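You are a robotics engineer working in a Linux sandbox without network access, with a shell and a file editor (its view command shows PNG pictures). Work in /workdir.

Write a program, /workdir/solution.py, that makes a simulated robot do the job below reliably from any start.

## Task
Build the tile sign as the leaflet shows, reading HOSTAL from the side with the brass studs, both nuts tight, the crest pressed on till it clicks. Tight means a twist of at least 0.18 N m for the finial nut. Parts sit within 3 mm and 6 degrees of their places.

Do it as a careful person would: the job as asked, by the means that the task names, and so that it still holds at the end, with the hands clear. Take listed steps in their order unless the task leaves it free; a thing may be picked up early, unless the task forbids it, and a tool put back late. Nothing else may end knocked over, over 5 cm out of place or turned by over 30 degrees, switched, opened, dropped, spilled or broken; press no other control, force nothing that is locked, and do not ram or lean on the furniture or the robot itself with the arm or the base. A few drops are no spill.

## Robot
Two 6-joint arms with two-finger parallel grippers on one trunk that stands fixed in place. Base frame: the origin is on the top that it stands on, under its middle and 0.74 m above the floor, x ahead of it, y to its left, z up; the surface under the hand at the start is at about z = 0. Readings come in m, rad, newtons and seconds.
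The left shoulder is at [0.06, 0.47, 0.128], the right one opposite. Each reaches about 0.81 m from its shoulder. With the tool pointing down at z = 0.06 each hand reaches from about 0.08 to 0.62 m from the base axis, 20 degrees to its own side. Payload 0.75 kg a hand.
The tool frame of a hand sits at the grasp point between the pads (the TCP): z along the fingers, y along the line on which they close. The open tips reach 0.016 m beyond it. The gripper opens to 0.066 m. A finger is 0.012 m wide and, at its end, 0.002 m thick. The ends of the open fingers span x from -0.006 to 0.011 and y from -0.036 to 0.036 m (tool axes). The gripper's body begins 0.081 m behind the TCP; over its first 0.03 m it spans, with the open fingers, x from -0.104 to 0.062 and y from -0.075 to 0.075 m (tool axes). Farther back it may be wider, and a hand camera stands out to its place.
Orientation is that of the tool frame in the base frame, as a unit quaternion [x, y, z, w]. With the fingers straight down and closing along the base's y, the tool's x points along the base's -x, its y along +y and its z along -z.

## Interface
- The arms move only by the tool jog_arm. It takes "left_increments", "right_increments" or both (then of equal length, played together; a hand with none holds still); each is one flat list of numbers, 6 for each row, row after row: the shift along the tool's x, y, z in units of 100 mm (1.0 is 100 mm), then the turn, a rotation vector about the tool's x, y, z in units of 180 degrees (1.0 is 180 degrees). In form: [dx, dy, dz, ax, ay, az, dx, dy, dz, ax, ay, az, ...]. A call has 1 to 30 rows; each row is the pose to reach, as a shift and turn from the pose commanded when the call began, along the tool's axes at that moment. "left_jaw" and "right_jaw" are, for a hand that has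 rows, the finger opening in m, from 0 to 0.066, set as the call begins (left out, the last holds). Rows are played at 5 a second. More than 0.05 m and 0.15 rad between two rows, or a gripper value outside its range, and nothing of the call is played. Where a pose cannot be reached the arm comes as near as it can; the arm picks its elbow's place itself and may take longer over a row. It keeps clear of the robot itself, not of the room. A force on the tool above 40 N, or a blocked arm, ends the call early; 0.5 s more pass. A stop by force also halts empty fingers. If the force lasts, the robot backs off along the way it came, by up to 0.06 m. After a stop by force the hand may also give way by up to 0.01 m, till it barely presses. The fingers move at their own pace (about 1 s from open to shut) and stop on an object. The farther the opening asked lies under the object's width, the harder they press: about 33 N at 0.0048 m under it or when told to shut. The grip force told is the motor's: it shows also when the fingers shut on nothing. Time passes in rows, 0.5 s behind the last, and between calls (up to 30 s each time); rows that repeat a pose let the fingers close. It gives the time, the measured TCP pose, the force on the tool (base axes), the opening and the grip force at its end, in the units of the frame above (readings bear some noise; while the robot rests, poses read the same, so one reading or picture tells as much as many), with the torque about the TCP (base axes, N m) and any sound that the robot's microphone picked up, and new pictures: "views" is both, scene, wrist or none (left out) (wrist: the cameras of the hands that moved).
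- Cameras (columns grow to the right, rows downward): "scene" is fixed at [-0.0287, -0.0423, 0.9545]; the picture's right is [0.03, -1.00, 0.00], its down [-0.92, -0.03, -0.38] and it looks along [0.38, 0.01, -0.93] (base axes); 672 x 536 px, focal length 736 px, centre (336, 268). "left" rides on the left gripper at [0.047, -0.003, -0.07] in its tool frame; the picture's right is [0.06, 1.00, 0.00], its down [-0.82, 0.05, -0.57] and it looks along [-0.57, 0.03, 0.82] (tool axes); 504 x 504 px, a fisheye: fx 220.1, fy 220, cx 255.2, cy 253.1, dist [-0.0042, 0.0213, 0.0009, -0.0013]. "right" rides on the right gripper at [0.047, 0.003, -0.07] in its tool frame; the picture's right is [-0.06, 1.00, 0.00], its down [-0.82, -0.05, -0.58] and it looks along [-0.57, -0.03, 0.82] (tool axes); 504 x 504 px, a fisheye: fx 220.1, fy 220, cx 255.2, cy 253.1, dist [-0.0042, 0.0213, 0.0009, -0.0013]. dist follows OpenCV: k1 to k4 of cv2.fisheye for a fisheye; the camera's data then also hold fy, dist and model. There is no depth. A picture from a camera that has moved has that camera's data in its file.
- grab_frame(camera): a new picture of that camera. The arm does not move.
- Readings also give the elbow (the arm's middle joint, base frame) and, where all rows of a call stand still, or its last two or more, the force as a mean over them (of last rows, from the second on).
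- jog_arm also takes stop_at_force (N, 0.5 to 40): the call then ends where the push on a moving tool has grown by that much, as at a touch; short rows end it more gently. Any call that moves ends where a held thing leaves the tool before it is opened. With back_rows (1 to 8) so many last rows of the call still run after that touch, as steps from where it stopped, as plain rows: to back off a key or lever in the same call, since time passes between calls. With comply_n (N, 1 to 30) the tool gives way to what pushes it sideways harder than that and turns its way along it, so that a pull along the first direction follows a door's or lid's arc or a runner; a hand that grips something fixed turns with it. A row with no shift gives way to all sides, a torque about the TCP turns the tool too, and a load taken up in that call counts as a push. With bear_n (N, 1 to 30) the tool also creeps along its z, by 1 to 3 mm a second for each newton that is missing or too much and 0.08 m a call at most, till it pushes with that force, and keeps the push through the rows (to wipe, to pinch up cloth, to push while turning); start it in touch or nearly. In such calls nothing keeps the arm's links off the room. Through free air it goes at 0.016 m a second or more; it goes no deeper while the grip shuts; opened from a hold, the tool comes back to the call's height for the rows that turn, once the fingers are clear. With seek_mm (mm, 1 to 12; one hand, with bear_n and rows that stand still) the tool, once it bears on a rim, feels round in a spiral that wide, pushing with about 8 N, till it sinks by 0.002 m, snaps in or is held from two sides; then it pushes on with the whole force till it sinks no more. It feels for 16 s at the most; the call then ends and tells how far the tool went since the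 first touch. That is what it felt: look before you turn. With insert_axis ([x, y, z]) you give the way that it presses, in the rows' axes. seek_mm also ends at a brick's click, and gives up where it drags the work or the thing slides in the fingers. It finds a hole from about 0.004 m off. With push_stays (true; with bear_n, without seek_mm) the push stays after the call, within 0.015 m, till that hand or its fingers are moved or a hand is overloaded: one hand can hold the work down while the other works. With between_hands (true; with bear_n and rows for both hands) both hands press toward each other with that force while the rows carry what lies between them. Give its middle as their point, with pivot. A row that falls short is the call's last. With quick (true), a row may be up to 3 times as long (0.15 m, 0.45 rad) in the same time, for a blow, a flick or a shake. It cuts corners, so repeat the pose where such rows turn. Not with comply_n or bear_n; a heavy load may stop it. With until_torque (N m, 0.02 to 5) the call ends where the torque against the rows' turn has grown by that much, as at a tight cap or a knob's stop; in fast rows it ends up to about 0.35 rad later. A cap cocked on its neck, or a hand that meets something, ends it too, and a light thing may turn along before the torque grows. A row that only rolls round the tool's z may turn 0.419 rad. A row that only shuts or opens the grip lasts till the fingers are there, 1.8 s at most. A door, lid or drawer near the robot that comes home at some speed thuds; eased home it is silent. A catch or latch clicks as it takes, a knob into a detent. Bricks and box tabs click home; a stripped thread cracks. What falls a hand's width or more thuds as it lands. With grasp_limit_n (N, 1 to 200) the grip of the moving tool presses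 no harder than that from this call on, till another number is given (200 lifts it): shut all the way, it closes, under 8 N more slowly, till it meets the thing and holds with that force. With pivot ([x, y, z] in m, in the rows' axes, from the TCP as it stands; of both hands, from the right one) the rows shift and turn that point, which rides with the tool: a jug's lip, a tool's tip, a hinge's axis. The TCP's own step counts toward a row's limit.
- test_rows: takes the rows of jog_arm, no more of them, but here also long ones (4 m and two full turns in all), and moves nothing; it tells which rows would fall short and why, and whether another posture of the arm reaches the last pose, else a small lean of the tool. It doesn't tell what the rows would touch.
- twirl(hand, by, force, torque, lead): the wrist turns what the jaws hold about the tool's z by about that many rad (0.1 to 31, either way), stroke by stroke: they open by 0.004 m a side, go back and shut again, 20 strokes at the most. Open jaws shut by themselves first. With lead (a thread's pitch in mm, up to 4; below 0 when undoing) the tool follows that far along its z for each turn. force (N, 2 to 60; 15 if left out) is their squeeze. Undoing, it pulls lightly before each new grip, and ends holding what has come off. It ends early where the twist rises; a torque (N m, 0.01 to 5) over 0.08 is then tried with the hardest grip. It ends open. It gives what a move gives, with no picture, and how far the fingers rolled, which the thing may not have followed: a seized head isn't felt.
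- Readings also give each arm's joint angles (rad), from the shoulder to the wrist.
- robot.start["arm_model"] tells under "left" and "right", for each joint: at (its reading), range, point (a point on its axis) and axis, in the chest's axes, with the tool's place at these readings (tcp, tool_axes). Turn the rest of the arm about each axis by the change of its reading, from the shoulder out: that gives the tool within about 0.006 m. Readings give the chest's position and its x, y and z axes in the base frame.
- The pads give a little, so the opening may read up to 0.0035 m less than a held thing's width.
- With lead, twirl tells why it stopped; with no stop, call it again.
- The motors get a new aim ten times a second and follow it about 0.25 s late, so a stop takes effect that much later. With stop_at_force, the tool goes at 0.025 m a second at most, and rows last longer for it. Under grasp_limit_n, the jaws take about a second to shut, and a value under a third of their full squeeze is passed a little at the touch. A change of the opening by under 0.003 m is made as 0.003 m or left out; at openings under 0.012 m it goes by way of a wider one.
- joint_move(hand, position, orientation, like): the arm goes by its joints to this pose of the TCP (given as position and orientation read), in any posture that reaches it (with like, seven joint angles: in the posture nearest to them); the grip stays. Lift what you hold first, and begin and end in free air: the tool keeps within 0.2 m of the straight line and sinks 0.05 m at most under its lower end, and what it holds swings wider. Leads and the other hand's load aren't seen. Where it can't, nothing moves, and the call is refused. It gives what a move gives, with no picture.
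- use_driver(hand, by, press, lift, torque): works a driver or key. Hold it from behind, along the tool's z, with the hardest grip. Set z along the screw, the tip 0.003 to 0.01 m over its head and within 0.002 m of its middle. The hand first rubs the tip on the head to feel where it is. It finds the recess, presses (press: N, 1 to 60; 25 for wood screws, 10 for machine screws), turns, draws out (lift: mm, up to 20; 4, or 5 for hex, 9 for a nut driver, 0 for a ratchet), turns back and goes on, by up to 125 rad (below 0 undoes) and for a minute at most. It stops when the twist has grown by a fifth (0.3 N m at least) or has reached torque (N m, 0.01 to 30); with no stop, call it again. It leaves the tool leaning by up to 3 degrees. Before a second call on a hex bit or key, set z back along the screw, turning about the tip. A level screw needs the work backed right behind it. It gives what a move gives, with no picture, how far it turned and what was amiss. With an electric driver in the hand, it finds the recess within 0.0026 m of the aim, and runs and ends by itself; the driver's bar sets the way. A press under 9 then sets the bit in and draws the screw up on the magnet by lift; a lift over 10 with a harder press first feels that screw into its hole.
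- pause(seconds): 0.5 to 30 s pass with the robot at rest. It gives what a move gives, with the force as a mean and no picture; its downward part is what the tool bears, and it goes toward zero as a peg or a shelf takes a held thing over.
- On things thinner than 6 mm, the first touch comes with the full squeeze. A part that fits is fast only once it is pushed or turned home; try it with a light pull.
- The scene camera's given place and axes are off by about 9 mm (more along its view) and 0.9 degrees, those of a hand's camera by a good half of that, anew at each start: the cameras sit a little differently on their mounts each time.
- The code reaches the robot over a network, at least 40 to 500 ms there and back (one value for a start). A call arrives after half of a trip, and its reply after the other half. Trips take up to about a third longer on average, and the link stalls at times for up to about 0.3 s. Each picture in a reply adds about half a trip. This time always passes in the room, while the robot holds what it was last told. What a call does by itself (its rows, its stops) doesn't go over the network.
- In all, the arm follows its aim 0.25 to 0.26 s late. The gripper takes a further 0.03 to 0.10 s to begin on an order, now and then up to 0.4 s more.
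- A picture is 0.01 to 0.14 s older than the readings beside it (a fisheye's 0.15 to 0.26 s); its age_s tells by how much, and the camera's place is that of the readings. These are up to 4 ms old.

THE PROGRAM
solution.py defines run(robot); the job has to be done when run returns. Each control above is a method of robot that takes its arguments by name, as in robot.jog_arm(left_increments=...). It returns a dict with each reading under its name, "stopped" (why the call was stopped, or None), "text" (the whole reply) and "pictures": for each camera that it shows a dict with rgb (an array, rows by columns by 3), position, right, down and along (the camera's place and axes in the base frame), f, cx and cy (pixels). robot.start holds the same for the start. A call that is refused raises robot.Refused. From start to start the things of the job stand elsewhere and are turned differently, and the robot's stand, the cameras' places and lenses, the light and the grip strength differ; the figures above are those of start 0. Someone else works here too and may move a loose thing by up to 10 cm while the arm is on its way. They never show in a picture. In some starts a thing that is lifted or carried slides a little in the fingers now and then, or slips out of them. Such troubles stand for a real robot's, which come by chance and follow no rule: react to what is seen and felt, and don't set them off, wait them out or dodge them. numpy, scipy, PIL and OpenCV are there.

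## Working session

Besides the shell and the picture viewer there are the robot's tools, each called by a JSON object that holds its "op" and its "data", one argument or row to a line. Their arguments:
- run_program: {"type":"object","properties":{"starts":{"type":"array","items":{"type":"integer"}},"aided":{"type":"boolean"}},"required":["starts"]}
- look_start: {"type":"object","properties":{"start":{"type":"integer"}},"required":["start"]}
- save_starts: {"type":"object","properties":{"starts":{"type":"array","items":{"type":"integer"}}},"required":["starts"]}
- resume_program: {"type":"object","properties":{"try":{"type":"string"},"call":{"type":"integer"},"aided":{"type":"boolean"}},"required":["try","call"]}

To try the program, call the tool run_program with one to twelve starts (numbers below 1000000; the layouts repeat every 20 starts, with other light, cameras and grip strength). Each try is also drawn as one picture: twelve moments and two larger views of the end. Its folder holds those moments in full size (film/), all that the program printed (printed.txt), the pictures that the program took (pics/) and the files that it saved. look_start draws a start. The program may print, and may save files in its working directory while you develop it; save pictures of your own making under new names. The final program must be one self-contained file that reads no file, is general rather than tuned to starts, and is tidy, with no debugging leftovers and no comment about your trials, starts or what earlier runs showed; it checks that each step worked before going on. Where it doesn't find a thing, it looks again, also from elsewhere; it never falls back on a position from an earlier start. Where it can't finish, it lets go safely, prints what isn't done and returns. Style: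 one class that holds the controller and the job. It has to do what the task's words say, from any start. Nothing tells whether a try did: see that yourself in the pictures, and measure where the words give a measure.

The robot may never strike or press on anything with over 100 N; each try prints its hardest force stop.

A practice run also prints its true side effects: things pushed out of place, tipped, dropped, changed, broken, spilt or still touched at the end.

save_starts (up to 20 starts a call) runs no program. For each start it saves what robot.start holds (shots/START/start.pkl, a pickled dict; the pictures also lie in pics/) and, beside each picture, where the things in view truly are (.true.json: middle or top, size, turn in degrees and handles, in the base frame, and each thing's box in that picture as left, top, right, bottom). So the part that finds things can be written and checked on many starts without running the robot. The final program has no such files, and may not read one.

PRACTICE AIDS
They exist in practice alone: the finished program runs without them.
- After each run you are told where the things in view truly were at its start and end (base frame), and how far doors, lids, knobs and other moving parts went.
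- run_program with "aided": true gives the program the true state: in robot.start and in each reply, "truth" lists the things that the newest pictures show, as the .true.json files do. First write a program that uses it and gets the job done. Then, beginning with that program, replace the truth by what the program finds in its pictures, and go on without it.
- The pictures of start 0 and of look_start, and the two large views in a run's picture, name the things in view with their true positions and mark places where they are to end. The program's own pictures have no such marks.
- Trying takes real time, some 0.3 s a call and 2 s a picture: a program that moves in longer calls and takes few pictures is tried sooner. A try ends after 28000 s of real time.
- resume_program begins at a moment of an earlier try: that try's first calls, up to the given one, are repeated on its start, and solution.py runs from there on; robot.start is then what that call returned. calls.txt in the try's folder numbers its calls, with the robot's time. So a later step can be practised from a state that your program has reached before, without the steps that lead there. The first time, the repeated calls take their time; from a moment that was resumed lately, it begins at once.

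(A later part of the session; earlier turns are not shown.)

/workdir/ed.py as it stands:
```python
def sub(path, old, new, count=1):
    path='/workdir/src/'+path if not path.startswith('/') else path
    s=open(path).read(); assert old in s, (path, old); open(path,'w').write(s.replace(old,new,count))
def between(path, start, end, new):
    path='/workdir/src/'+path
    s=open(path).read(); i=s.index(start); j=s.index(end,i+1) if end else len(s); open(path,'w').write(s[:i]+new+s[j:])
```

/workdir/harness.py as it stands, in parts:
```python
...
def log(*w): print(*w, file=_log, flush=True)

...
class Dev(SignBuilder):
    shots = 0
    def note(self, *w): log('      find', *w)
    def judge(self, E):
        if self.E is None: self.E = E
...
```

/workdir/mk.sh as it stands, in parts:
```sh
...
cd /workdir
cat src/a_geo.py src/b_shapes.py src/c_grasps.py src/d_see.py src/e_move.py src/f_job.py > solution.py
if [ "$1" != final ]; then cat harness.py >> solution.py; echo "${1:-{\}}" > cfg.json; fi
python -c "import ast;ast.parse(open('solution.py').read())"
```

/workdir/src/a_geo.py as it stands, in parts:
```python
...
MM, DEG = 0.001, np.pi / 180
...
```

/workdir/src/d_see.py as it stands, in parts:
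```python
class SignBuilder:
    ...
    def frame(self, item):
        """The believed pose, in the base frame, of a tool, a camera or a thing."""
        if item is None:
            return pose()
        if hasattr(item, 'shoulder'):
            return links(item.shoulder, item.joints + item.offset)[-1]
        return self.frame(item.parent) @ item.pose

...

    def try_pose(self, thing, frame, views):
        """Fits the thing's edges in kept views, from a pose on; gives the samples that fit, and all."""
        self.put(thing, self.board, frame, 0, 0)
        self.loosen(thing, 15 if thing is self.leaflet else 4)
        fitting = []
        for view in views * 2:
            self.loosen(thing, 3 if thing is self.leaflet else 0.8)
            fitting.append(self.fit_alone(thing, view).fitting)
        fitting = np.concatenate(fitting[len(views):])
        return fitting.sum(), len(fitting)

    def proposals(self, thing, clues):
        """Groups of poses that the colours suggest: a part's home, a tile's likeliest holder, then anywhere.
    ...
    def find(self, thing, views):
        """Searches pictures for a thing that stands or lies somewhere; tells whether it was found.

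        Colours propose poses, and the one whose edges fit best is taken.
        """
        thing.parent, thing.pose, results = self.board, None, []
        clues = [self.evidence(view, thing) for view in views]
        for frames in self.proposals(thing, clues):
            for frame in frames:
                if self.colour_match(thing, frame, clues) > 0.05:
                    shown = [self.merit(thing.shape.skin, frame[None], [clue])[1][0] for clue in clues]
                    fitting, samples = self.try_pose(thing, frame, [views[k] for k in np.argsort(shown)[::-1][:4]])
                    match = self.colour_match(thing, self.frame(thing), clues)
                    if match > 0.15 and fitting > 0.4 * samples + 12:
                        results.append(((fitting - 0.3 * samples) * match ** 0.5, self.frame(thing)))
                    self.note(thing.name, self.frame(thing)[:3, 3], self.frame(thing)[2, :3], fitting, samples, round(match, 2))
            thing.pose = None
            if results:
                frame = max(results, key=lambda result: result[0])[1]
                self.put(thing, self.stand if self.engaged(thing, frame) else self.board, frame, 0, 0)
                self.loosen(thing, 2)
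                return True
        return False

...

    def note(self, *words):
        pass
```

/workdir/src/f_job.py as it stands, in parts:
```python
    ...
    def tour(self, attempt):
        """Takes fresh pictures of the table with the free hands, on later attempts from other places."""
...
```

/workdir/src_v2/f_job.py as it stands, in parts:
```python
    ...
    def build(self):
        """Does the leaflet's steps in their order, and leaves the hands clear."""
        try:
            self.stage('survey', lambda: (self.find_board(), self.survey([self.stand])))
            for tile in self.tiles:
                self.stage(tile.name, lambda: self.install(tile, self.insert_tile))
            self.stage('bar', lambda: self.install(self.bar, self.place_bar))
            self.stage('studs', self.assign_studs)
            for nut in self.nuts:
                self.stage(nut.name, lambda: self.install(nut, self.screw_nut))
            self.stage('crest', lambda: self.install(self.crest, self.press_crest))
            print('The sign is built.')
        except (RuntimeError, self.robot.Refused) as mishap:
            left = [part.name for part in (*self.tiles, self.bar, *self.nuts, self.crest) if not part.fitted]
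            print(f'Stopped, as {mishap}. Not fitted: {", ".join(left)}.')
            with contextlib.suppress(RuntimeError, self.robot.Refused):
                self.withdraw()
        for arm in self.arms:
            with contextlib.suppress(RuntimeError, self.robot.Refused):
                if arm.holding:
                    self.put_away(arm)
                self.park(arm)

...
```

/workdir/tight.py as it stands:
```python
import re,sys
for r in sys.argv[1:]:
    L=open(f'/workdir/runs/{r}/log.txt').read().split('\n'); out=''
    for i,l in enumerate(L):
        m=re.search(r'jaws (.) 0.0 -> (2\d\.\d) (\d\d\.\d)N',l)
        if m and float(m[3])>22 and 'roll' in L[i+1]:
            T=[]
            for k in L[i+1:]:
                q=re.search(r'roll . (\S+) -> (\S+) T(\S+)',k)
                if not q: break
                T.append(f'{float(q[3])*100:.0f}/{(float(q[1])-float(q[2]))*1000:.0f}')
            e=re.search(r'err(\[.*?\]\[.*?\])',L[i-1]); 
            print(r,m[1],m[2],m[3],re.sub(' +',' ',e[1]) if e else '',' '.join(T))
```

```bash
cd /workdir; cat src/f_job.py
```

```text
    # ------------------------------------------------------------------------------- surveying

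    def tour(self, attempt):
        """Takes fresh pictures of the table with the free hands, on later attempts from other places."""
        self.views = []
        for arm in self.arms:
            self.park(arm)
            self.look(arm)
        for arm in [arm for arm in self.arms if not arm.holding]:
            for x, y, z, tilt in TOUR:
                if not attempt:
                    self.hover(arm, x, y, z, tilt)
                elif not self.watch(arm, self.random.uniform((x - 0.08, y - 0.12, 0), (x + 0.15, y + 0.2, 0))
                                    * (1, arm.side, 0) + 0.03 * Z, nearest=0.24):
                    continue
                self.look(arm)
            self.park(arm)

    def find_board(self):
        for attempt in range(4):
            self.board.pose, self.views = None, []
            for arm in self.arms:
                self.hover(arm, 0.22 + 0.03 * attempt, 0.33 - 0.04 * attempt, 0.24, 0)
                self.look(arm)
            self.place_board()
            supports = []
            for arm in self.arms:
                self.look(arm)
                supports.append(self.board.support)
            if min(supports) > 0.45:
                return
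        raise RuntimeError('the board was not found')

    def survey(self, needed):
        """Looks for all things whose places are not known, until the needed ones are found."""
        for attempt in range(4):
            if any(thing.pose is None for thing in needed):
                self.tour(attempt)
                for thing in self.things:
                    if thing.pose is None:
                        self.find(thing, self.views)
        for thing in needed:
            if thing.pose is None:
                raise RuntimeError(f'the {thing.name} was not found')

    # ------------------------------------------------------------------------------- handling

    def settle(self, arm, tool, tolerance):
        """Goes to a pose and corrects until the fingertips are within a tolerance of their place."""
        for _ in range(5):
            self.reach(arm, tool)
            if np.linalg.norm(self.miss(arm, tool, 0.012 * Z)) < tolerance:
                break

    def take(self, arm, thing, grasp):
        """Closes a hand on a thing, wherever it stands or is held."""
        def backed(distance):
            return self.frame(thing) @ grasp.pose @ pose(-distance * Z)

        self.set_jaws(arm, grasp.width + 0.018)
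        self.travel(arm, self.postures(arm, backed(0.055)))
        for distance in (0.028, 0.006):
            view = self.look(arm)
            if thing.parent is self.board:
                self.track(thing, view)
                self.expect(thing, 0.4)
            if self.clearance(arm, self.postures(arm, backed(0)), None, self.obstacles(without=thing)) <= 0:
                raise RuntimeError(f'there is no room to take the {thing.name} this way')
            self.settle(arm, backed(distance), 3.5 * MM)
        self.settle(arm, backed(0), 1.5 * MM)
        self.grip(arm, thing, grasp)
        believed = inverse(self.frame(arm)) @ self.frame(thing)
        slide = difference(believed, inverse(grasp.pose)) * (1, 0, 1, 0, 1, 0)
        self.put(thing, arm, self.frame(arm) @ nudge(inverse(grasp.pose), slide), (1.5, 1, 1.5), (1, 2, 1))
        arm.holding, arm.grasp = thing, grasp

    def grip(self, arm, thing, grasp, newtons=200):
        """Shuts the fingers, and checks by their opening that the thing is between them."""
        self.set_jaws(arm, 0, newtons)
        if not -4.5 * MM < arm.opening - grasp.width < 2.5 * MM:
            if thing.parent is not self.other(arm):
                thing.pose = None
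            raise RuntimeError(f'the fingers missed the {thing.name}')

    def let_go(self, arm):
        """Opens a hand and draws it back along its fingers."""
        arm.holding = None
        self.set_jaws(arm, arm.opening + 0.018)
        self.reach(arm, self.frame(arm) @ pose(-0.055 * Z), 0.015, touching=True)

    def carry(self, arm, frame):
        """Takes the held thing to a pose in free air, and sees how it now sits in the fingers."""
        thing = arm.holding
        self.travel(arm, self.postures(arm, frame @ inverse(thing.pose)))
        self.unsettle(thing, (2, 0.3, 2), (0.3, 3, 0.3))
        self.look(arm)

    def observe(self, arm, point, tools):
        """Has the other hand look at a point, across the plane in which this hand's load may slide.

        It keeps out of this hand's way to some tool poses.
        """
        helper, way = self.other(arm), np.vstack([apply(tool, hand_shape(66).points) for tool in tools])
        if self.watch(helper, point, way, along=self.frame(arm)[:3, 1]):
            self.look(helper)

    def hand_over(self, giver, hold):
        """Passes a thing to the other hand, unless it turns out to have slid too far for that."""
        thing = giver.holding
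        self.carry(giver, hold.frame)
        self.observe(giver, apply(self.frame(thing), thing.shape.centres[0]), [self.frame(giver)])
        if self.share(Record(pose=inverse(thing.pose), width=giver.grasp.width), hold.grasp):
            if np.abs(apply(self.frame(thing), thing.shape.corners) - apply(hold.frame, thing.shape.corners)).max() > 0.01:
                self.carry(giver, hold.frame)
            self.take(hold.arm, thing, hold.grasp)
            self.let_go(giver)
            self.park(giver)

    def set_down(self, arm, frame):
        thing = arm.holding
        self.carry(arm, pose(0.04 * Z) @ frame)
        for height in (0.012, 0.004):
            self.settle(arm, pose(height * Z) @ frame @ inverse(thing.pose), 3 * MM)
        self.reach(arm, pose(-2 * MM * Z) @ frame @ inverse(thing.pose), 0.003, touching=True)
        self.put(thing, self.board, frame, 0, 0)
        self.loosen(thing, 4)
        self.let_go(arm)
        self.look(arm)

    def fetch(self, thing):
        """Gets a part into a hand in a grasp that can fit it.

        Gives the arm, the chosen home, and whether the part is engaged there already.
        """
        for _ in range(10):
            first, second, *rest = self.plan(thing)
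            arm = first.arm
            self.park(self.other(arm))
            if thing.parent is self.stand:
                self.take(arm, thing, first.grasp)
                return arm, self.nearest_home(thing, self.frame(thing)), True
            if arm.holding is None:
                self.take(arm, thing, first.grasp)
                self.reach(arm, pose(0.04 * Z) @ self.frame(arm), touching=True)
            elif second.kind == 'air':
                self.hand_over(arm, rest[0])
            elif second.kind == 'board':
                self.set_down(arm, second.frame)
            else:
                return arm, inverse(self.frame(self.stand)) @ second.frame, False
        raise RuntimeError(f'the {thing.name} could not be brought into a fitting grasp')

    # -------------------------------------------------------------------------------- fitting

    def above(self, arm, home, height_mm):
        """The tool pose that holds the part at a height above its home."""
        return self.frame(self.stand) @ pose(height_mm * MM * Z) @ home @ inverse(arm.holding.pose)

    def bring(self, arm, home, height_mm, sights):
        """Carries the part over its home, and has the other hand look at points of it, given in millimetres."""
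        arm.holding.brought = True
        self.carry(arm, self.above(arm, home, height_mm) @ arm.holding.pose)
        self.expect(self.stand, 0.25)
        self.settle(arm, self.above(arm, home, height_mm - 4), 5 * MM)
        points = apply(self.frame(self.stand) @ home, np.array(sights) * MM)
        for point in sorted(points, key=lambda point: -arm.side * point[1]):
            self.observe(arm, point, [self.above(arm, home, height) for height in (0, height_mm / 2)])

    def look_both(self):
        for arm in self.arms:
            self.look(arm)

    def enter(self, arm, home, keys, gate, depth):
        """Lines up the part's key points over an opening, and eases them in; all is in millimetres.

        The opening takes hold of the part `gate` above its home. A part that stays
        there has met the rim, and is lifted and lined up again.
        """
        part = arm.holding
        for attempt in range(7):
            aside = pose(np.r_[self.random.normal(size=2), 0] * 0.22 * MM * attempt)

            def aim(height):
                return self.above(arm, aside @ home, gate + height), apply(part.pose, np.array(keys) * MM)

            self.settle(arm, aim(13)[0], 4 * MM)
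            for approach in range(6):
                self.reach(arm, aim(9)[0])
                self.creep(arm, *aim(6))
                if not approach:
                    self.look_both()
                for height in (4, 2):
                    self.creep(arm, *aim(height))
                if np.abs(self.miss(arm, *aim(2))[:, :2]).max() < (0.8 + 0.15 * approach) * MM:
                    break
            for height in (-3, -depth):
                self.creep(arm, *aim(height), touching=True)
            self.unsettle(self.stand, (0.2, 0.2, 0), (0, 0, 0.05))
            for last in (False, True):
                self.unsettle(part, (0.5, 0.2, 0.5), (0.2, 1, 0.2))
                self.look_both()
                height = self.miss(arm, *aim(0))[:, 2].max()
                if height < -0.45 * depth * MM:
                    return
                if last or height > -1.2 * MM:
                    break
                self.creep(arm, *aim(-depth - 2), touching=True)
        raise RuntimeError(f'the {part.name} would not go in')

    def leave(self, arm, home):
        """Lets go of a part that has been brought home."""
        self.put(arm.holding, self.stand, self.frame(self.stand) @ home, (1, 1, 3), 1)
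        arm.holding.fitted = True
        self.let_go(arm)

    def insert_tile(self, tile):
        arm, home, engaged = self.fetch(tile)
        if not engaged:
            self.bring(arm, home, 95, [(0, 0, 70)])
            for top in [END_TOP] * (tile.name in WORD[::5]) + [POST_TOP]:
                self.enter(arm, home, ((0, -25, 0), (0, 25, 0)), top - RAIL_TOP, 9)
            for height in (32, 15):
                self.reach(arm, self.above(arm, home, height), 0.005, touching=True)
        self.reach(arm, self.above(arm, home, -1), 0.005, touching=True)
        self.leave(arm, home)

    def place_bar(self, bar):
        arm, home, engaged = self.fetch(bar)
        if not engaged:
            holes = np.array([(0, -STUD_OUT, 0), (0, STUD_OUT, 0)])
            self.bring(arm, home, 38, holes + 20 * Z)
            self.enter(arm, home, holes, STUD_TOP - END_TOP, 9)
        self.reach(arm, self.above(arm, home, -2), 0.003, touching=True)
        self.leave(arm, home)

    def assign_studs(self, nut, other):
        """Gives each nut the stud that lies more on its side."""
        seats = sorted(pose(np.array([(0, end * STUD_OUT, END_TOP + BAR_THICK) for end in (-1, 1)]) * MM),
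                       key=lambda seat: (self.frame(self.stand) @ seat)[1, 3],
                       reverse=self.frame(nut)[1, 3] > self.frame(self.stand if other.pose is None else other)[1, 3])
        nut.homes, other.homes = (seat @ turn(Z, np.arange(12) * 30 * DEG) for seat in seats)

    def screw_nut(self, nut):
        """Sets a nut on its stud, runs it down with a light grip, and tightens it with a firm one."""
        if nut.homes is None:
            self.assign_studs(nut, self.nuts[nut is self.nuts[0]])
        arm, home, engaged = self.fetch(nut)
        if not engaged:
            self.bring(arm, home, 35, [(0, 0, 15)])
            self.enter(arm, home, ((0, 0, 0),), STUD_TOP - END_TOP - BAR_THICK, 5.5)
            self.park(self.other(arm))
        seat = self.frame(self.stand) @ nut.homes[0]
        self.put(nut, self.stand, seat @ pose((inverse(seat) @ self.frame(nut))[2, 3] * Z), 0.3, 0.3)
        arm.holding, snug, enough = None, False, TIGHT
        for _ in range(18):
            if snug:
                twist = self.tighten(arm)
                if twist > enough:
                    nut.fitted = True
                    return self.let_go(arm)
                snug, enough = twist > 0.15, max(enough - 0.03, 0.26)
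            else:
                snug = self.roll(arm, STROKE, until_torque=0.12)['stopped'] is not None
            self.regrip(arm, nut, snug)
        raise RuntimeError(f'the {nut.name} did not come tight')

    def regrip(self, arm, nut, firmly):
        """Opens, turns back, and takes the nut anew: lightly on the tool's axis, or firmly mid-pad."""
        def tool(aside):
            axis = self.frame(nut) @ arm.grasp.pose
            return tool_pose(axis[:3, 3], axis[:3, 2], self.frame(arm)[:3, 1]) @ pose(-aside * X)

        self.set_jaws(arm, arm.grasp.width + 0.016)
        if np.linalg.norm(self.miss(arm, tool(0), 0.012 * Z)[:2]) > 7 * MM:
            raise RuntimeError(f'the fingers slid off the {nut.name}')
        self.roll(arm, -STROKE)
        self.unsettle(nut, (0, 0, 1.2), 0)
        self.look(arm)
        self.settle(arm, tool(2.5 * MM * firmly), (1.2 if firmly else 2.5) * MM)
        self.grip(arm, nut, arm.grasp, 200 if firmly else 18)

    def tighten(self, arm):
        """Turns on in small steps, until the twist is ample or the fingers wander; gives the twist reached.

        The twist rises and falls as the fingers ride over the nut's facets, so its peak is what counts.
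        """
        start, twists = self.frame(arm), [0, 0]
        while len(twists) < 20 and sorted(twists)[-2] <= TIGHT and (
                np.linalg.norm(self.miss(arm, start, 0.012 * Z)[:2]) < 4.5 * MM):
            twists.append(self.roll(arm, arm.aim[5] + 0.04)[arm.name + '_wrist_torque'][2])
        return sorted(twists)[-2]

    def press_crest(self, crest):
        arm, home, engaged = self.fetch(crest)
        keys = np.array(((0, -10, -STEM_END), (0, 10, -STEM_END)))
        if not engaged:
            self.bring(arm, home, 35, [(0, 0, -25)])
            self.enter(arm, home, keys, TENON_TOP - BAR_THICK, 7)
        self.sounds = []
        for height in (2, 0):
            self.creep(arm, self.above(arm, home, height), apply(crest.pose, keys * MM), touching=True)
        rest, point = arm.aim, self.frame(crest)[:3, 3]
        levers = np.array([np.cross(point - frame[:3, 3], -Z) @ frame[:3, :3] @ axis
                           for (axis, _), frame in zip(CHAIN, links(arm.shoulder, arm.joints + arm.offset))])
        for newtons in range(8, 40, 5):
            stopped = self.jog(arm, np.array([rest + newtons * levers / STIFFNESS] * 3))['stopped']
            clicked = any(word in sound for sound in self.sounds for word in ('snap', 'click'))
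            if clicked or stopped:
                break
        self.jog(arm, np.linspace(arm.aim, arm.joints - arm.droop, 5)[1:])
        if not clicked:
            raise RuntimeError('the crest did not click')
        self.leave(arm, home)

    def inspect(self, part):
        """Checks in pictures that a fitted part sits in its place."""
        point = apply(self.frame(part), part.shape.corners.max(0) * (0, 0, 0.8))
        for attempt in range(4):
            arm = self.arms[attempt % 2]
            if attempt < 2 or self.watch(arm, point):
                self.look(arm)
                error = min(np.abs(apply(part.pose, part.shape.corners) - apply(home, part.shape.corners))[:, 2].max()
                            for home in part.homes)
                if part.samples >= 25 and part.support > 0.5:
                    part.fitted = error < 3 * MM
                    if part.fitted:
                        return
        part.pose = None
        raise RuntimeError(f'the {part.name} does not sit in its place')

    # -------------------------------------------------------------------------------- the job

    def withdraw(self):
        """After a mishap, gets the hands out of whatever they are near, free hands first."""
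        for arm in sorted(self.arms, key=lambda arm: arm.holding is not None):
            with contextlib.suppress(RuntimeError):
                self.synchronise(arm)
                if arm.holding and arm.holding.parent is arm:
                    self.set_jaws(arm, 0)
                    if self.frame(arm.holding)[2, 3] < 0.15:
                        self.reach(arm, pose(arm.holding.rise * Z) @ self.frame(arm), touching=True)
                elif arm.holding or self.frame(arm)[2, 3] < 0.16 or (
                        self.clearance(arm, arm.joints, arm.opening, self.obstacles(arm)) < 0.02):
                    self.let_go(arm)
        for arm in self.arms:
            if not arm.holding:
                self.set_jaws(arm, 0.066)
        for thing in self.known():
            if thing.parent is self.board:
                self.loosen(thing, 2)

    def install(self, part, fit):
        """Fits a part and checks it; after a mishap, finds it again and tries anew."""
        for attempt in range(9):
            try:
                if attempt:
                    self.withdraw()
                self.survey([self.stand, part])
                part.fitted = part.fitted and part.parent is self.stand
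                if not part.fitted:
                    fit(part)
                return self.inspect(part)
            except (RuntimeError, self.robot.Refused) as mishap:
                print(f'{part.name}: {mishap}')
        raise RuntimeError(f'the {part.name} could not be fitted')

    def put_away(self, arm):
        """Lays what a hand still holds on a free place of the board."""
        thing = arm.holding
        frames = self.resting(thing, self.free_spots(thing, 70) @ pose(rotation=self.frame(thing)[:3, :3]))
        obstacles = self.obstacles(arm)
        for frame in sorted(frames, key=lambda frame: strain(self.postures(arm, frame @ inverse(thing.pose)))):
            if self.hindrance(arm, frame @ inverse(thing.pose), arm.grasp.width, 0.04, obstacles) < 5:
                return self.set_down(arm, frame)

    def build(self):
        """Does the leaflet's steps in their order, and leaves the hands clear."""
        try:
            self.stage('board', self.find_board)
            with contextlib.suppress(RuntimeError):
                self.stage('survey', lambda: self.survey(self.things))
            for tile in self.tiles:
                self.stage(tile.name, lambda: self.install(tile, self.insert_tile))
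            self.stage('bar', lambda: self.install(self.bar, self.place_bar))
            for nut in self.nuts:
                self.stage(nut.name, lambda: self.install(nut, self.screw_nut))
            self.stage('crest', lambda: self.install(self.crest, self.press_crest))
            print('The sign is built.')
        except (RuntimeError, self.robot.Refused) as mishap:
            left = [part.name for part in (*self.tiles, self.bar, *self.nuts, self.crest) if not part.fitted]
            print(f'Stopped, as {mishap}. Not fitted: {", ".join(left)}.')
            with contextlib.suppress(RuntimeError, self.robot.Refused):
                self.withdraw()
        for arm in self.arms:
            with contextlib.suppress(RuntimeError, self.robot.Refused):
                if arm.holding:
                    self.put_away(arm)
                self.park(arm)

    def stage(self, name, step):
        step()


def run(robot):
    SignBuilder(robot).build()
```

```bash
cd /workdir; cp -r src src_v3; cat ed.py; python - <<'E'
from ed import *
sub('d_see.py', """                    self.note(thing.name, self.frame(thing)[:3, 3], self.frame(thing)[2, :3], fitting, samples, round(match, 2))
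""", "")
sub('d_see.py', """    def note(self, *words):
        pass
""", "")
sub('f_job.py', """            self.stage('board', self.find_board)
            with contextlib.suppress(RuntimeError):
                self.stage('survey', lambda: self.survey(self.things))
            for tile in self.tiles:
                self.stage(tile.name, lambda: self.install(tile, self.insert_tile))
            self.stage('bar', lambda: self.install(self.bar, self.place_bar))
            for nut in self.nuts:
                self.stage(nut.name, lambda: self.install(nut, self.screw_nut))
            self.stage('crest', lambda: self.install(self.crest, self.press_crest))
""", """            self.find_board()
            self.survey(self.things)
            for tile in self.tiles:
                self.install(tile, self.insert_tile)
            self.install(self.bar, self.place_bar)
            for nut in self.nuts:
                self.install(nut, self.screw_nut)
            self.install(self.crest, self.press_crest)
""")
sub('f_job.py', """
    def stage(self, name, step):
        step()
""", "")
between('f_job.py', "    def survey(self, needed):", "    # ------------------------------------------------------------------------------- handling", '''    def survey(self, wanted):
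        """Looks for all things whose places are not known, until the wanted ones are found; gives those missing."""
        for attempt in range(4):
            if any(thing.pose is None for thing in wanted):
                self.tour(attempt)
                for thing in self.things:
                    if thing.pose is None:
                        self.find(thing, self.views)
        return [thing for thing in wanted if thing.pose is None]

''')
sub('f_job.py', """                self.survey([self.stand, part])
""", """                for missing in self.survey([self.stand, part]):
                    raise RuntimeError(f'the {missing.name} was not found')
""")
s=open('harness.py').read()
s=s.replace("""    def note(self, *w): log('      find', *w)
""","""    def try_pose(self, thing, frame, views):
        r = super().try_pose(thing, frame, views)
        log('      find', thing.name, self.frame(thing)[:3, 3] / MM, np.round(self.frame(thing)[2, :3], 2).tolist(), *r)
        return r
    def find_board(self): self.stage('board', super().find_board)
    def survey(self, wanted):
        sup = super().survey
        return self.stage('survey', lambda: sup(wanted)) if wanted is self.things else sup(wanted)
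    def install(self, part, fit):
        sup = super().install
        self.stage(part.name, lambda: sup(part, fit))
""")
open('harness.py','w').write(s)
E
tail -5 src/d_see.py; grep -n "def survey" -A 14 src/f_job.py; ./mk.sh final; python -c "import solution"; python tight.py 028_start{27,38,22,23,25,28}
```

```text
def sub(path, old, new, count=1):
    path='/workdir/src/'+path if not path.startswith('/') else path
    s=open(path).read(); assert old in s, (path, old); open(path,'w').write(s.replace(old,new,count))
def between(path, start, end, new):
    path='/workdir/src/'+path
    s=open(path).read(); i=s.index(start); j=s.index(end,i+1) if end else len(s); open(path,'w').write(s[:i]+new+s[j:])
        apart = difference(frame, home)
        return np.linalg.norm(apart[:2]) < 4 * MM and -4 * MM < apart[2] < part.rise / 2 and (
            frame[:3, 2] @ home[:3, 2] > 0.98 and (part.paint == 'brass' or abs(apart[5]) < 0.2))


34:    def survey(self, wanted):
35-        """Looks for all things whose places are not known, until the wanted ones are found; gives those missing."""
36-        for attempt in range(4):
37-            if any(thing.pose is None for thing in wanted):
38-                self.tour(attempt)
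39-                for thing in self.things:
40-                    if thing.pose is None:
41-                        self.find(thing, self.views)
42-        return [thing for thing in wanted if thing.pose is None]
43-
44-    # ------------------------------------------------------------------------------- handling
45-
46-    def settle(self, arm, tool, tolerance):
47-        """Goes to a pose and corrects until the fingertips are within a tolerance of their place."""
48-        for _ in range(5):
028_start27 r 24.8 32.9 [-0.7 0.4 -0.4][0.4 0.2 0.3] 17/44 19/48 16/41 17/45 17/46 20/49 21/47 27/45 25/43 27/51 31/56 36/51 35/50
028_start27 l 24.0 33.3 [ 0.1 0.3 -1. ][0.2 0.2 0.1] 33/30 35/28 41/31
028_start38 l 24.8 33.0 [-1. 0.3 -0.3][ 0.5 0.2 -0.1] 15/23 14/27 22/27 23/29 22/25 22/30 23/31 24/27 30/32 28/24 32/31 32/24 34/34 23/29 21/23 24/25 17/25 15/27
028_start38 l 25.1 32.7 [ 0.1 -1.3 1.2][-0.4 0.1 0.5] 12/26 16/28 19/33 21/35 21/35 26/33 23/39 26/35 26/39 25/31 24/41 26/32 33/34 33/34 29/32 23/33 23/28 17/30
028_start38 r 25.3 33.0 [0.7 0.2 0.9][ 0.2 -0.2 0.1] 21/29 23/36 25/35 18/31 18/33 16/31 20/25 17/32 21/28 23/38 29/27 30/38 28/33 33/37 35/31 34/42
028_start22 l 25.1 33.2 [-0.2 -0.3 -0.1][-0.2 0. -0.1] 27/33 25/38 28/38 28/34 28/30 28/35 31/30 22/34 24/39 25/27 30/29 27/32 24/35 35/37 34/38
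028_start22 r 25.1 33.3 [ 0.8 0. -0.7][-0.1 -0.2 0.6] 26/25 31/27 33/26 26/23 23/26 19/20 15/19 13/21 20/27 29/26 34/25 40/25
028_start23 r 24.9 33.7 [ 0.1 1.2 -2.5][0.1 0.2 0.3] 21/33 18/28 13/29 7/32 22/34 37/42 45/48
028_start23 l 24.8 32.5 [ 0.1 0. -0.4][-0. -0.1 0.6] 13/45 26/45 31/50 36/47 40/49
028_start25 l 24.8 33.1 [ 0.3 -0.4 0.9][-0.4 -0.1 0.3] 36/26 39/26
028_start25 r 24.8 33.3 [ 0.7 -1. 0.1][-0. -0.1 -0.2] 26/22 23/24 28/21 30/26 32/23 34/20 30/22 22/24 22/20 20/21 7/21 9/23
028_start25 r 24.8 32.7 [0.3 0.2 0.3][-0.2 -0. -0.3] 28/28 29/25 20/25 28/30 36/27 34/28
028_start28 l 25.1 33.1 [-0.2 0.1 0.4][-0.1 -0. -0.2] 22/33 26/33 25/34 23/35 24/34 16/37 22/32 16/38 9/25 22/30 22/37 27/33 38/32 38/34
028_start28 r 25.1 33.1 [-0.4 -0.1 0.8][ 0.3 0.3 -0.1] 5/19 5/18 5/20 9/18 10/20 13/20 15/25 22/24 21/32 22/23 21/23 19/20 22/27 24/26 23/26 27/21 24/23 29/31
028_start28 r 24.7 33.1 [0.1 1.8 3.2][ 0.4 -0.6 0.2] 31/33 40/38 36/43
```

```bash
cd /workdir; cat show.sh; W=170 ./show.sh 028_start38 'first nut' 'second nut' | tail -n +30 | cut -c1-170 | head -120
```

```text
#!/bin/bash
# show.sh run from [to]  : log from stage 'from' up to stage 'to'
sed -n "/^== $2/,/^== ${3:-zzz}/p" /workdir/runs/$1/log.txt | sed 's/  */ /g; s/\[ /[/g; s/ \]/]/g' | cut -c1-${W:-170}
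 #357 look96 l stand:99/103 bar:59/22 first:77/66 first nut@[0.5 176.9 103.7][1.4 -2.4 -149.5]
 #358 look97 r stand:94/184 first:88/16 first nut@[0.3 177.1 104.2][1.5 -2.6 -149.4]
 #360 travel r to[217.5 -358.7 255.] q[34. -32. 115. 1. 99. 36.] droop[-6.3 1.6 4.4 -1. -0.1 -7.3]
 #361 roll l 2.75 -> 2.744 T0.08
 #362 jaws l 42.0 -> 42.1 0.1N
 #363 roll l -2.75 -> -2.745 T-0.05
 #364 look98 l stand:95/93 first:82/98 first nut@[0.2 176.9 103.5][-0.1 0.1 0.]
 #365 reach l by[0. 1.4 2.4] err[0.4 0.4 -0.4][0.1 -0. 0.] F[-1.9 2.4 -0.6]
 #366 jaws l 0.0 -> 24.8 15.4N
 #367 roll l 2.75 -> 2.731 T0.06
 #368 jaws l 42.0 -> 41.9 0.1N
 #369 roll l -2.75 -> -2.737 T-0.02
 #370 look99 l stand:97/135 first:82/96 first nut@[0.2 176.9 102.7][-0.1 0. 0.]
 #371 reach l by[-0. 0.4 -0.6] err[0. -1. 1.][-0.2 -0.1 0.2] F[4.9 -4.1 0.5]
 #372 jaws l 0.0 -> 25.3 16.4N
 #373 roll l 2.75 -> 2.736 T0.03
 #374 jaws l 42.0 -> 42.1 0.0N
 #375 roll l -2.75 -> -2.738 T-0.04
 #376 look100 l stand:89/140 first:87/95 first nut@[0.2 176.9 101.7][-0.2 0. 0.]
 #377 reach l by[1.4 -0.2 -2.4] err[1.2 2.5 0.1][-0.2 0.2 -0.1] F[-2.1 2.8 -0.4]
 #378 reach l by[-1.2 -2.5 -0.1] err[-1.5 0. -0.2][0. -0.1 -0.2] F[-1.6 2.1 -0.1]
 #379 jaws l 0.0 -> 25.3 16.2N
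 #380 roll l 2.75 -> 2.738 T0.05
 #381 jaws l 42.0 -> 42.3 0.1N
 #382 roll l -2.75 -> -2.742 T-0.01
 #383 look101 l stand:89/136 first:82/96 first nut@[0.2 176.9 100.9][-0.2 0. 0.]
 #384 reach l by[1.2 2.2 -0.1] err[1.4 -1.1 0.9][-0. -0.2 -0.] F[3.1 -4.2 0.1]
 #385 jaws l 0.0 -> 25.3 15.4N
 #386 roll l 2.75 -> 2.737 T0.05
 #387 jaws l 42.0 -> 42.1 0.2N
 #388 roll l -2.75 -> -2.741 T0.0
 #389 look102 l stand:84/89 first:79/96 first nut@[0.2 176.9 100.4][-0.1 0. 0.]
 #390 reach l by[-0.5 -1.2 -1.2] err[-1.2 0. -0.8][0.1 0.2 0.] F[-0.8 0.7 0.3]
 #391 jaws l 0.0 -> 24.4 16.5N
 #392 roll l 2.75 -> 2.734 T0.02
 #393 jaws l 42.0 -> 42.3 0.0N
 #394 roll l -2.75 -> -2.736 T-0.05
 #395 look103 l stand:100/100 first:86/100 first nut@[0.2 177. 99.3][-0.1 0. 0.]
 #396 reach l by[2.6 -0.3 3.2] err[1.3 0.9 0.3][-0.1 -0.1 -0.1] F[0.2 -1.2 -0.9]
 #397 jaws l 0.0 -> 25.3 15.7N
 #398 roll l 2.75 -> 2.742 T0.09
 #399 jaws l 42.0 -> 42.1 0.1N
 #400 roll l -2.75 -> -2.738 T-0.02
 #401 look104 l stand:90/93 first:83/95 first nut@[0.2 177. 98.4][-0.1 0. 0.]
 #402 reach l by[-1.2 -0.7 -4.] err[-1.4 -0.8 -0.1][0. -0. 0.4] F[0.4 0.4 -0.5]
 #403 jaws l 0.0 -> 25.5 15.5N
 #404 ** jog_arm {'stopped': 'stopped in row 13 (left hand): the held thing left the tool; the commanded pose is now the measured one'}
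 #404 roll l 2.75 -> 2.324 T0.02
 #405 jaws l 42.0 -> 42.1 0.2N
!! first nut: the fingers slid off the first nut
 #407 jaws l 60.1 -> 60.3 0.1N
 #408 reach l by[-1. 0.1 55.] err[-1. 0.4 0.3][0. 0.3 -0.2] F[0. 0.4 -1.5]
 #410 jaws l 66.0 -> 66.0 0.0N
 #411 jaws r 66.0 -> 65.5 0.0N
 plan first nut l:start:0 l:goal:0
 #412 jaws l 44.0 -> 43.9 0.1N
 #413 travel l to[342.9 99.8 186.9] q[-53. 22. 68. 0. 90. 7.] droop[-1.3 14.8 13.9 -0.9 3.9 1.4]
 #414 look105 l stand:97/132 first:85/68 first nut@[0.2 177. 98.3][-0.1 0. 0.]
 #415 reach l by[1.4 -1.8 -27.7] err[1.8 -1.8 0.1][-0.1 -0.2 0.1] F[-0.4 0.1 0.1]
 #416 look106 l stand:98/132 first:94/79 first nut@[0.2 177.2 98.][-0.2 -0. 0.]
 #417 reach l by[-1.9 1.5 -22.1] err[-0.6 -0.7 -0.][-0.1 0.1 0.] F[0.6 -0.8 1.4]
 #418 reach l by[0.6 0.7 -6.] err[-0.6 0.4 -0.8][0.1 -0. -0.1] F[-0.4 1.5 0.6]
 #419 jaws l 0.0 -> 25.1 33.4N
 #420 ** jog_arm {'stopped': 'stopped in row 2 (left hand): the torque grew by the amount asked; the commanded pose is now the measured one'}
 #420 roll l 2.75 -> 0.224 T-0.08
 #421 jaws l 42.0 -> 41.9 0.1N
 #422 roll l -2.75 -> -2.753 T-0.01
 #423 look107 l stand:95/119 first:85/95 first nut@[0.2 177. 97.9][-0. -0. 0.]
 #424 reach l by[-0.5 2.7 0.9] err[0.9 0.8 -2.][-0. -0.1 0.9] F[2.6 -3.2 0.3]
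 #425 reach l by[-0.9 -0.8 2.] err[-1.8 -0.6 1.9][0.1 0.1 -0.3] F[-0.3 1. -2.6]
 #426 reach l by[1.8 0.6 -1.9] err[0.8 -0.4 -1.5][-0.2 -0.1 0.1] F[1.5 -0.2 1.5]
 #427 reach l by[-0.8 0.4 1.5] err[-1. 0.3 -0.3][0.5 0.2 -0.1] F[-0.1 1. -1.4]
 #428 jaws l 0.0 -> 24.8 33.0N
 #429 roll l -2.69 -> -2.713 T0.15
 #430 roll l -2.65 -> -2.677 T0.14
 #431 roll l -2.61 -> -2.637 T0.22
 #432 roll l -2.57 -> -2.599 T0.23
 #433 roll l -2.53 -> -2.555 T0.22
 #434 roll l -2.49 -> -2.520 T0.22
 #435 roll l -2.45 -> -2.481 T0.23
 #436 roll l -2.41 -> -2.437 T0.24
 #437 roll l -2.37 -> -2.402 T0.3
 #438 roll l -2.33 -> -2.354 T0.28
 #439 roll l -2.29 -> -2.321 T0.32
 #440 roll l -2.25 -> -2.274 T0.32
 #441 roll l -2.21 -> -2.244 T0.34
 #442 roll l -2.17 -> -2.199 T0.23
 #443 roll l -2.13 -> -2.153 T0.21
 #444 roll l -2.09 -> -2.115 T0.24
 #445 roll l -2.05 -> -2.075 T0.17
 #446 roll l -2.01 -> -2.037 T0.15
 #447 jaws l 42.0 -> 42.1 0.1N
 #448 roll l -2.75 -> -2.760 T0.01
 #449 look108 l stand:94/108 first:81/95 first nut@[0.2 176.9 98.1][0. 0.1 0.]
 #450 reach l by[0.7 0.3 -1.8] err[1.3 -1.1 2.2][-0.3 -0.3 0.] F[2.1 -3.6 0.2]
 #451 reach l by[-1.3 1.1 -2.2] err[0.5 0.1 -1.3][-0.2 -0.1 -0.1] F[2.2 -3.3 0.9]
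 #452 reach l by[-0.5 -0.1 1.3] err[-1.6 1.1 -0.4][0.3 0.2 0.3] F[0.8 -0.3 -1.3]
 #453 reach l by[1.6 -1.1 0.4] err[1.3 0.5 -1.3][0.2 0.1 -0.2] F[-2.2 2.8 -0.2]
 #454 reach l by[-1.3 -0.5 1.3] err[0.1 -1.3 1.2][-0.4 0.1 0.5] F[3. -2.9 -0.7]
 #455 jaws l 0.0 -> 25.1 32.7N
 #456 roll l -2.71 -> -2.736 T0.12
 #457 roll l -2.67 -> -2.698 T0.16
 #458 roll l -2.63 -> -2.663 T0.19
 #459 roll l -2.59 -> -2.625 T0.21
 #460 roll l -2.55 -> -2.585 T0.21
 #461 roll l -2.51 -> -2.543 T0.26
 #462 roll l -2.47 -> -2.509 T0.23
 #463 roll l -2.43 -> -2.465 T0.26
 #464 roll l -2.39 -> -2.429 T0.26
 #465 roll l -2.35 -> -2.381 T0.25
 #466 roll l -2.31 -> -2.351 T0.24
 #467 roll l -2.27 -> -2.302 T0.26
 #468 roll l -2.23 -> -2.264 T0.33
 #469 roll l -2.19 -> -2.224 T0.33
 #470 roll l -2.15 -> -2.182 T0.29
 #471 roll l -2.11 -> -2.143 T0.23
 #472 roll l -2.07 -> -2.098 T0.23
 #473 roll l -2.03 -> -2.060 T0.17
 #474 jaws l 43.3 -> 43.2 0.0N
 #475 reach l by[-0. -0.1 55.] err[-1.7 0.3 1.3][0.3 0.2 -0.1] F[-0.3 1. -1.8]
```

```bash
cd /workdir; W=170 ./show.sh 028_start25 'first nut' 'second nut' | grep -n -B14 -A6 '!!' | cut -c1-170 | head -130
```

```text
38- #388 creep l to[0.3 -2.6 -0.8] [-0.3 -0.3 -0.8] F[-0.4 0.1 0.8]
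39- #389 creep l to[0.8 0.9 2.2] [-0.3 -0.3 -0.6] F[2.7 -2.6 0.7]
40- #390 creep l to[0.9 0.8 -1.3] [0.1 -0.2 -0.2] F[0. 0.3 0.1]
41- #391 creep l to[-0.3 -0.5 -0.] [-0.1 -0.2 -0.3] F[0.8 -0.6 1.]
42- #392 creep l to[-1.6 -0.2 -2.5] [-0.4 0.1 -0.1] F[0.9 0.2 -0.1]
43- #393 look100 l stand:81/236 H:38/26 first:85/71 first nut@[-1.6 176.7 102.6][-0.8 0.8 -120.2]
44- refit 0.46/112
45- refit 0.49/111
46- refit 0.77/87
47- #394 look101 r stand:77/87 crest:56/73 first nut@[-5. 189.8 102.1][0.4 -1.6 -120.1]
48- #395 travel r to[219.4 -357.4 253.5] q[35. -31. 115. 1. 95. 37.] droop[11. -2.7 16.8 2.1 -8.8 10.3]
49- #396 roll l 2.75 -> 2.739 T0.07
50- #397 ** jog_arm {'heard': 'thud'}
51- #397 jaws l 42.0 -> 42.0 0.1N
52:!! first nut: the fingers slid off the first nut
53- #399 jaws l 60.0 -> 60.0 0.0N
54- #400 reach l by[-9.7 -2.7 54.1] err[-1.5 1. 0.7][-0.5 -0.2 -0.2] F[0.7 0.9 -1.4]
55- #402 jaws l 66.0 -> 66.0 0.1N
56- #403 jaws r 66.0 -> 66.0 0.1N
57- plan first nut l:start:11 l:goal:11
58- #404 jaws l 44.0 -> 44.0 0.1N
59- #406 travel l to[309.9 233.7 201.9] q[-47. -5. 101. 6. 82. 14.] droop[-2.1 16.9 10.8 3. 2.3 -4.2]
60- refit 0.35/147
61- refit 0.36/160
62- refit 0.62/142
63- #407 look102 l stand:62/142 bar:33/18 first:41/54 first nut@[0.6 177. 101.6][0. 0.1 0.]
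64- #408 reach l by[8.3 16.1 -31.7] err[-0.1 -1.2 4.6][-0.4 -0.4 0.2] F[1.5 -2.6 0.5]
65- #409 reach l by[0.1 1.2 -4.6] err[0.6 0.4 -1.6][0. 0.2 -0.1] F[0.1 -0.2 2.]
66- #410 look103 l stand:80/109 bar:8/38 first:35/65 first nut@[0.7 176.8 101.7][0. 0.1 0.]
67- #411 reach l by[2.9 -2.3 -18.9] err[-0.9 0.6 -1.2][-0. 0. -0.4] F[0. 0.8 0.9]
68- #412 reach l by[2. -0.2 -4.7] err[0.4 -1.3 0.5][0. -0.2 0.1] F[0.2 0.5 1.]
69- #413 jaws l 0.0 -> 0.0 22.1N
70:!! first nut: the fingers missed the first nut
71- #415 jaws l 18.0 -> 18.0 0.0N
72- #416 reach l by[-10. -3.8 54.] err[0.9 3.2 -1.2][-0.1 -0. 0.] F[0. 0.3 -1.6]
73- #418 jaws l 66.0 -> 65.6 0.1N
74- #419 jaws r 66.0 -> 66.0 0.1N
75- #420 travel l to[218.1 361.6 252.5] q[-32. -31. 115. -4. 99. -34.] droop[-6.4 -7.1 11.8 4.7 -3. 0.2]
76- refit 0.71/150
--
111- find first nut [0.3 0.3 0.] [-0.9 0.1 -0.4] 59 192 0.54
112- find first nut [0.3 0.3 0.] [-0.9 0.1 -0.4] 76 184 0.6
113- find first nut [0.3 0.3 0.] [-0.9 0. -0.5] 66 146 0.66
114- find first nut [0.2 0.3 0.] [-0.9 0. -0.3] 63 179 0.72
115- find first nut [0.2 0.3 0.] [-0.9 -0.1 -0.3] 68 175 0.67
116- find first nut [0.3 0.2 0.] [-0.9 -0. -0.4] 48 159 0.64
117- find first nut [0.3 0.3 0.] [-0.9 -0. -0.4] 75 174 0.68
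118- plan first nut l:start:46 l:board:45 l:board:0 l:goal:0
119- #441 jaws l 44.0 -> 43.6 0.1N
120- #442 travel l to[219.2 274.6 75.2] q[-78. -24. 159. 67. 43. -115.] droop[-0.9 9.2 8.7 -2.2 -2.3 -1.4]
121- #443 look114 l stand:95/408 first:12/72
122- refit 0.17/70
123- refit 0.19/74
124- refit 0.35/57
125:!! first nut: the first nut is not where it was seen
126- #445 jaws l 61.6 -> 61.6 0.0N
127- #446 reach l by[-37. 14.8 38.] err[1. 1.3 1.3][-0.4 0.1 0.2] F[1.2 -0.2 -1.2]
128- #448 jaws l 66.0 -> 65.6 0.0N
129- #449 jaws r 66.0 -> 66.0 0.0N
130- #450 travel l to[220.3 361. 247.8] q[-32. -31. 115. -4. 99. -33.] droop[-0.1 15.3 12.2 2. -0.1 0.7]
131- #451 look115 l stand:94/249
```

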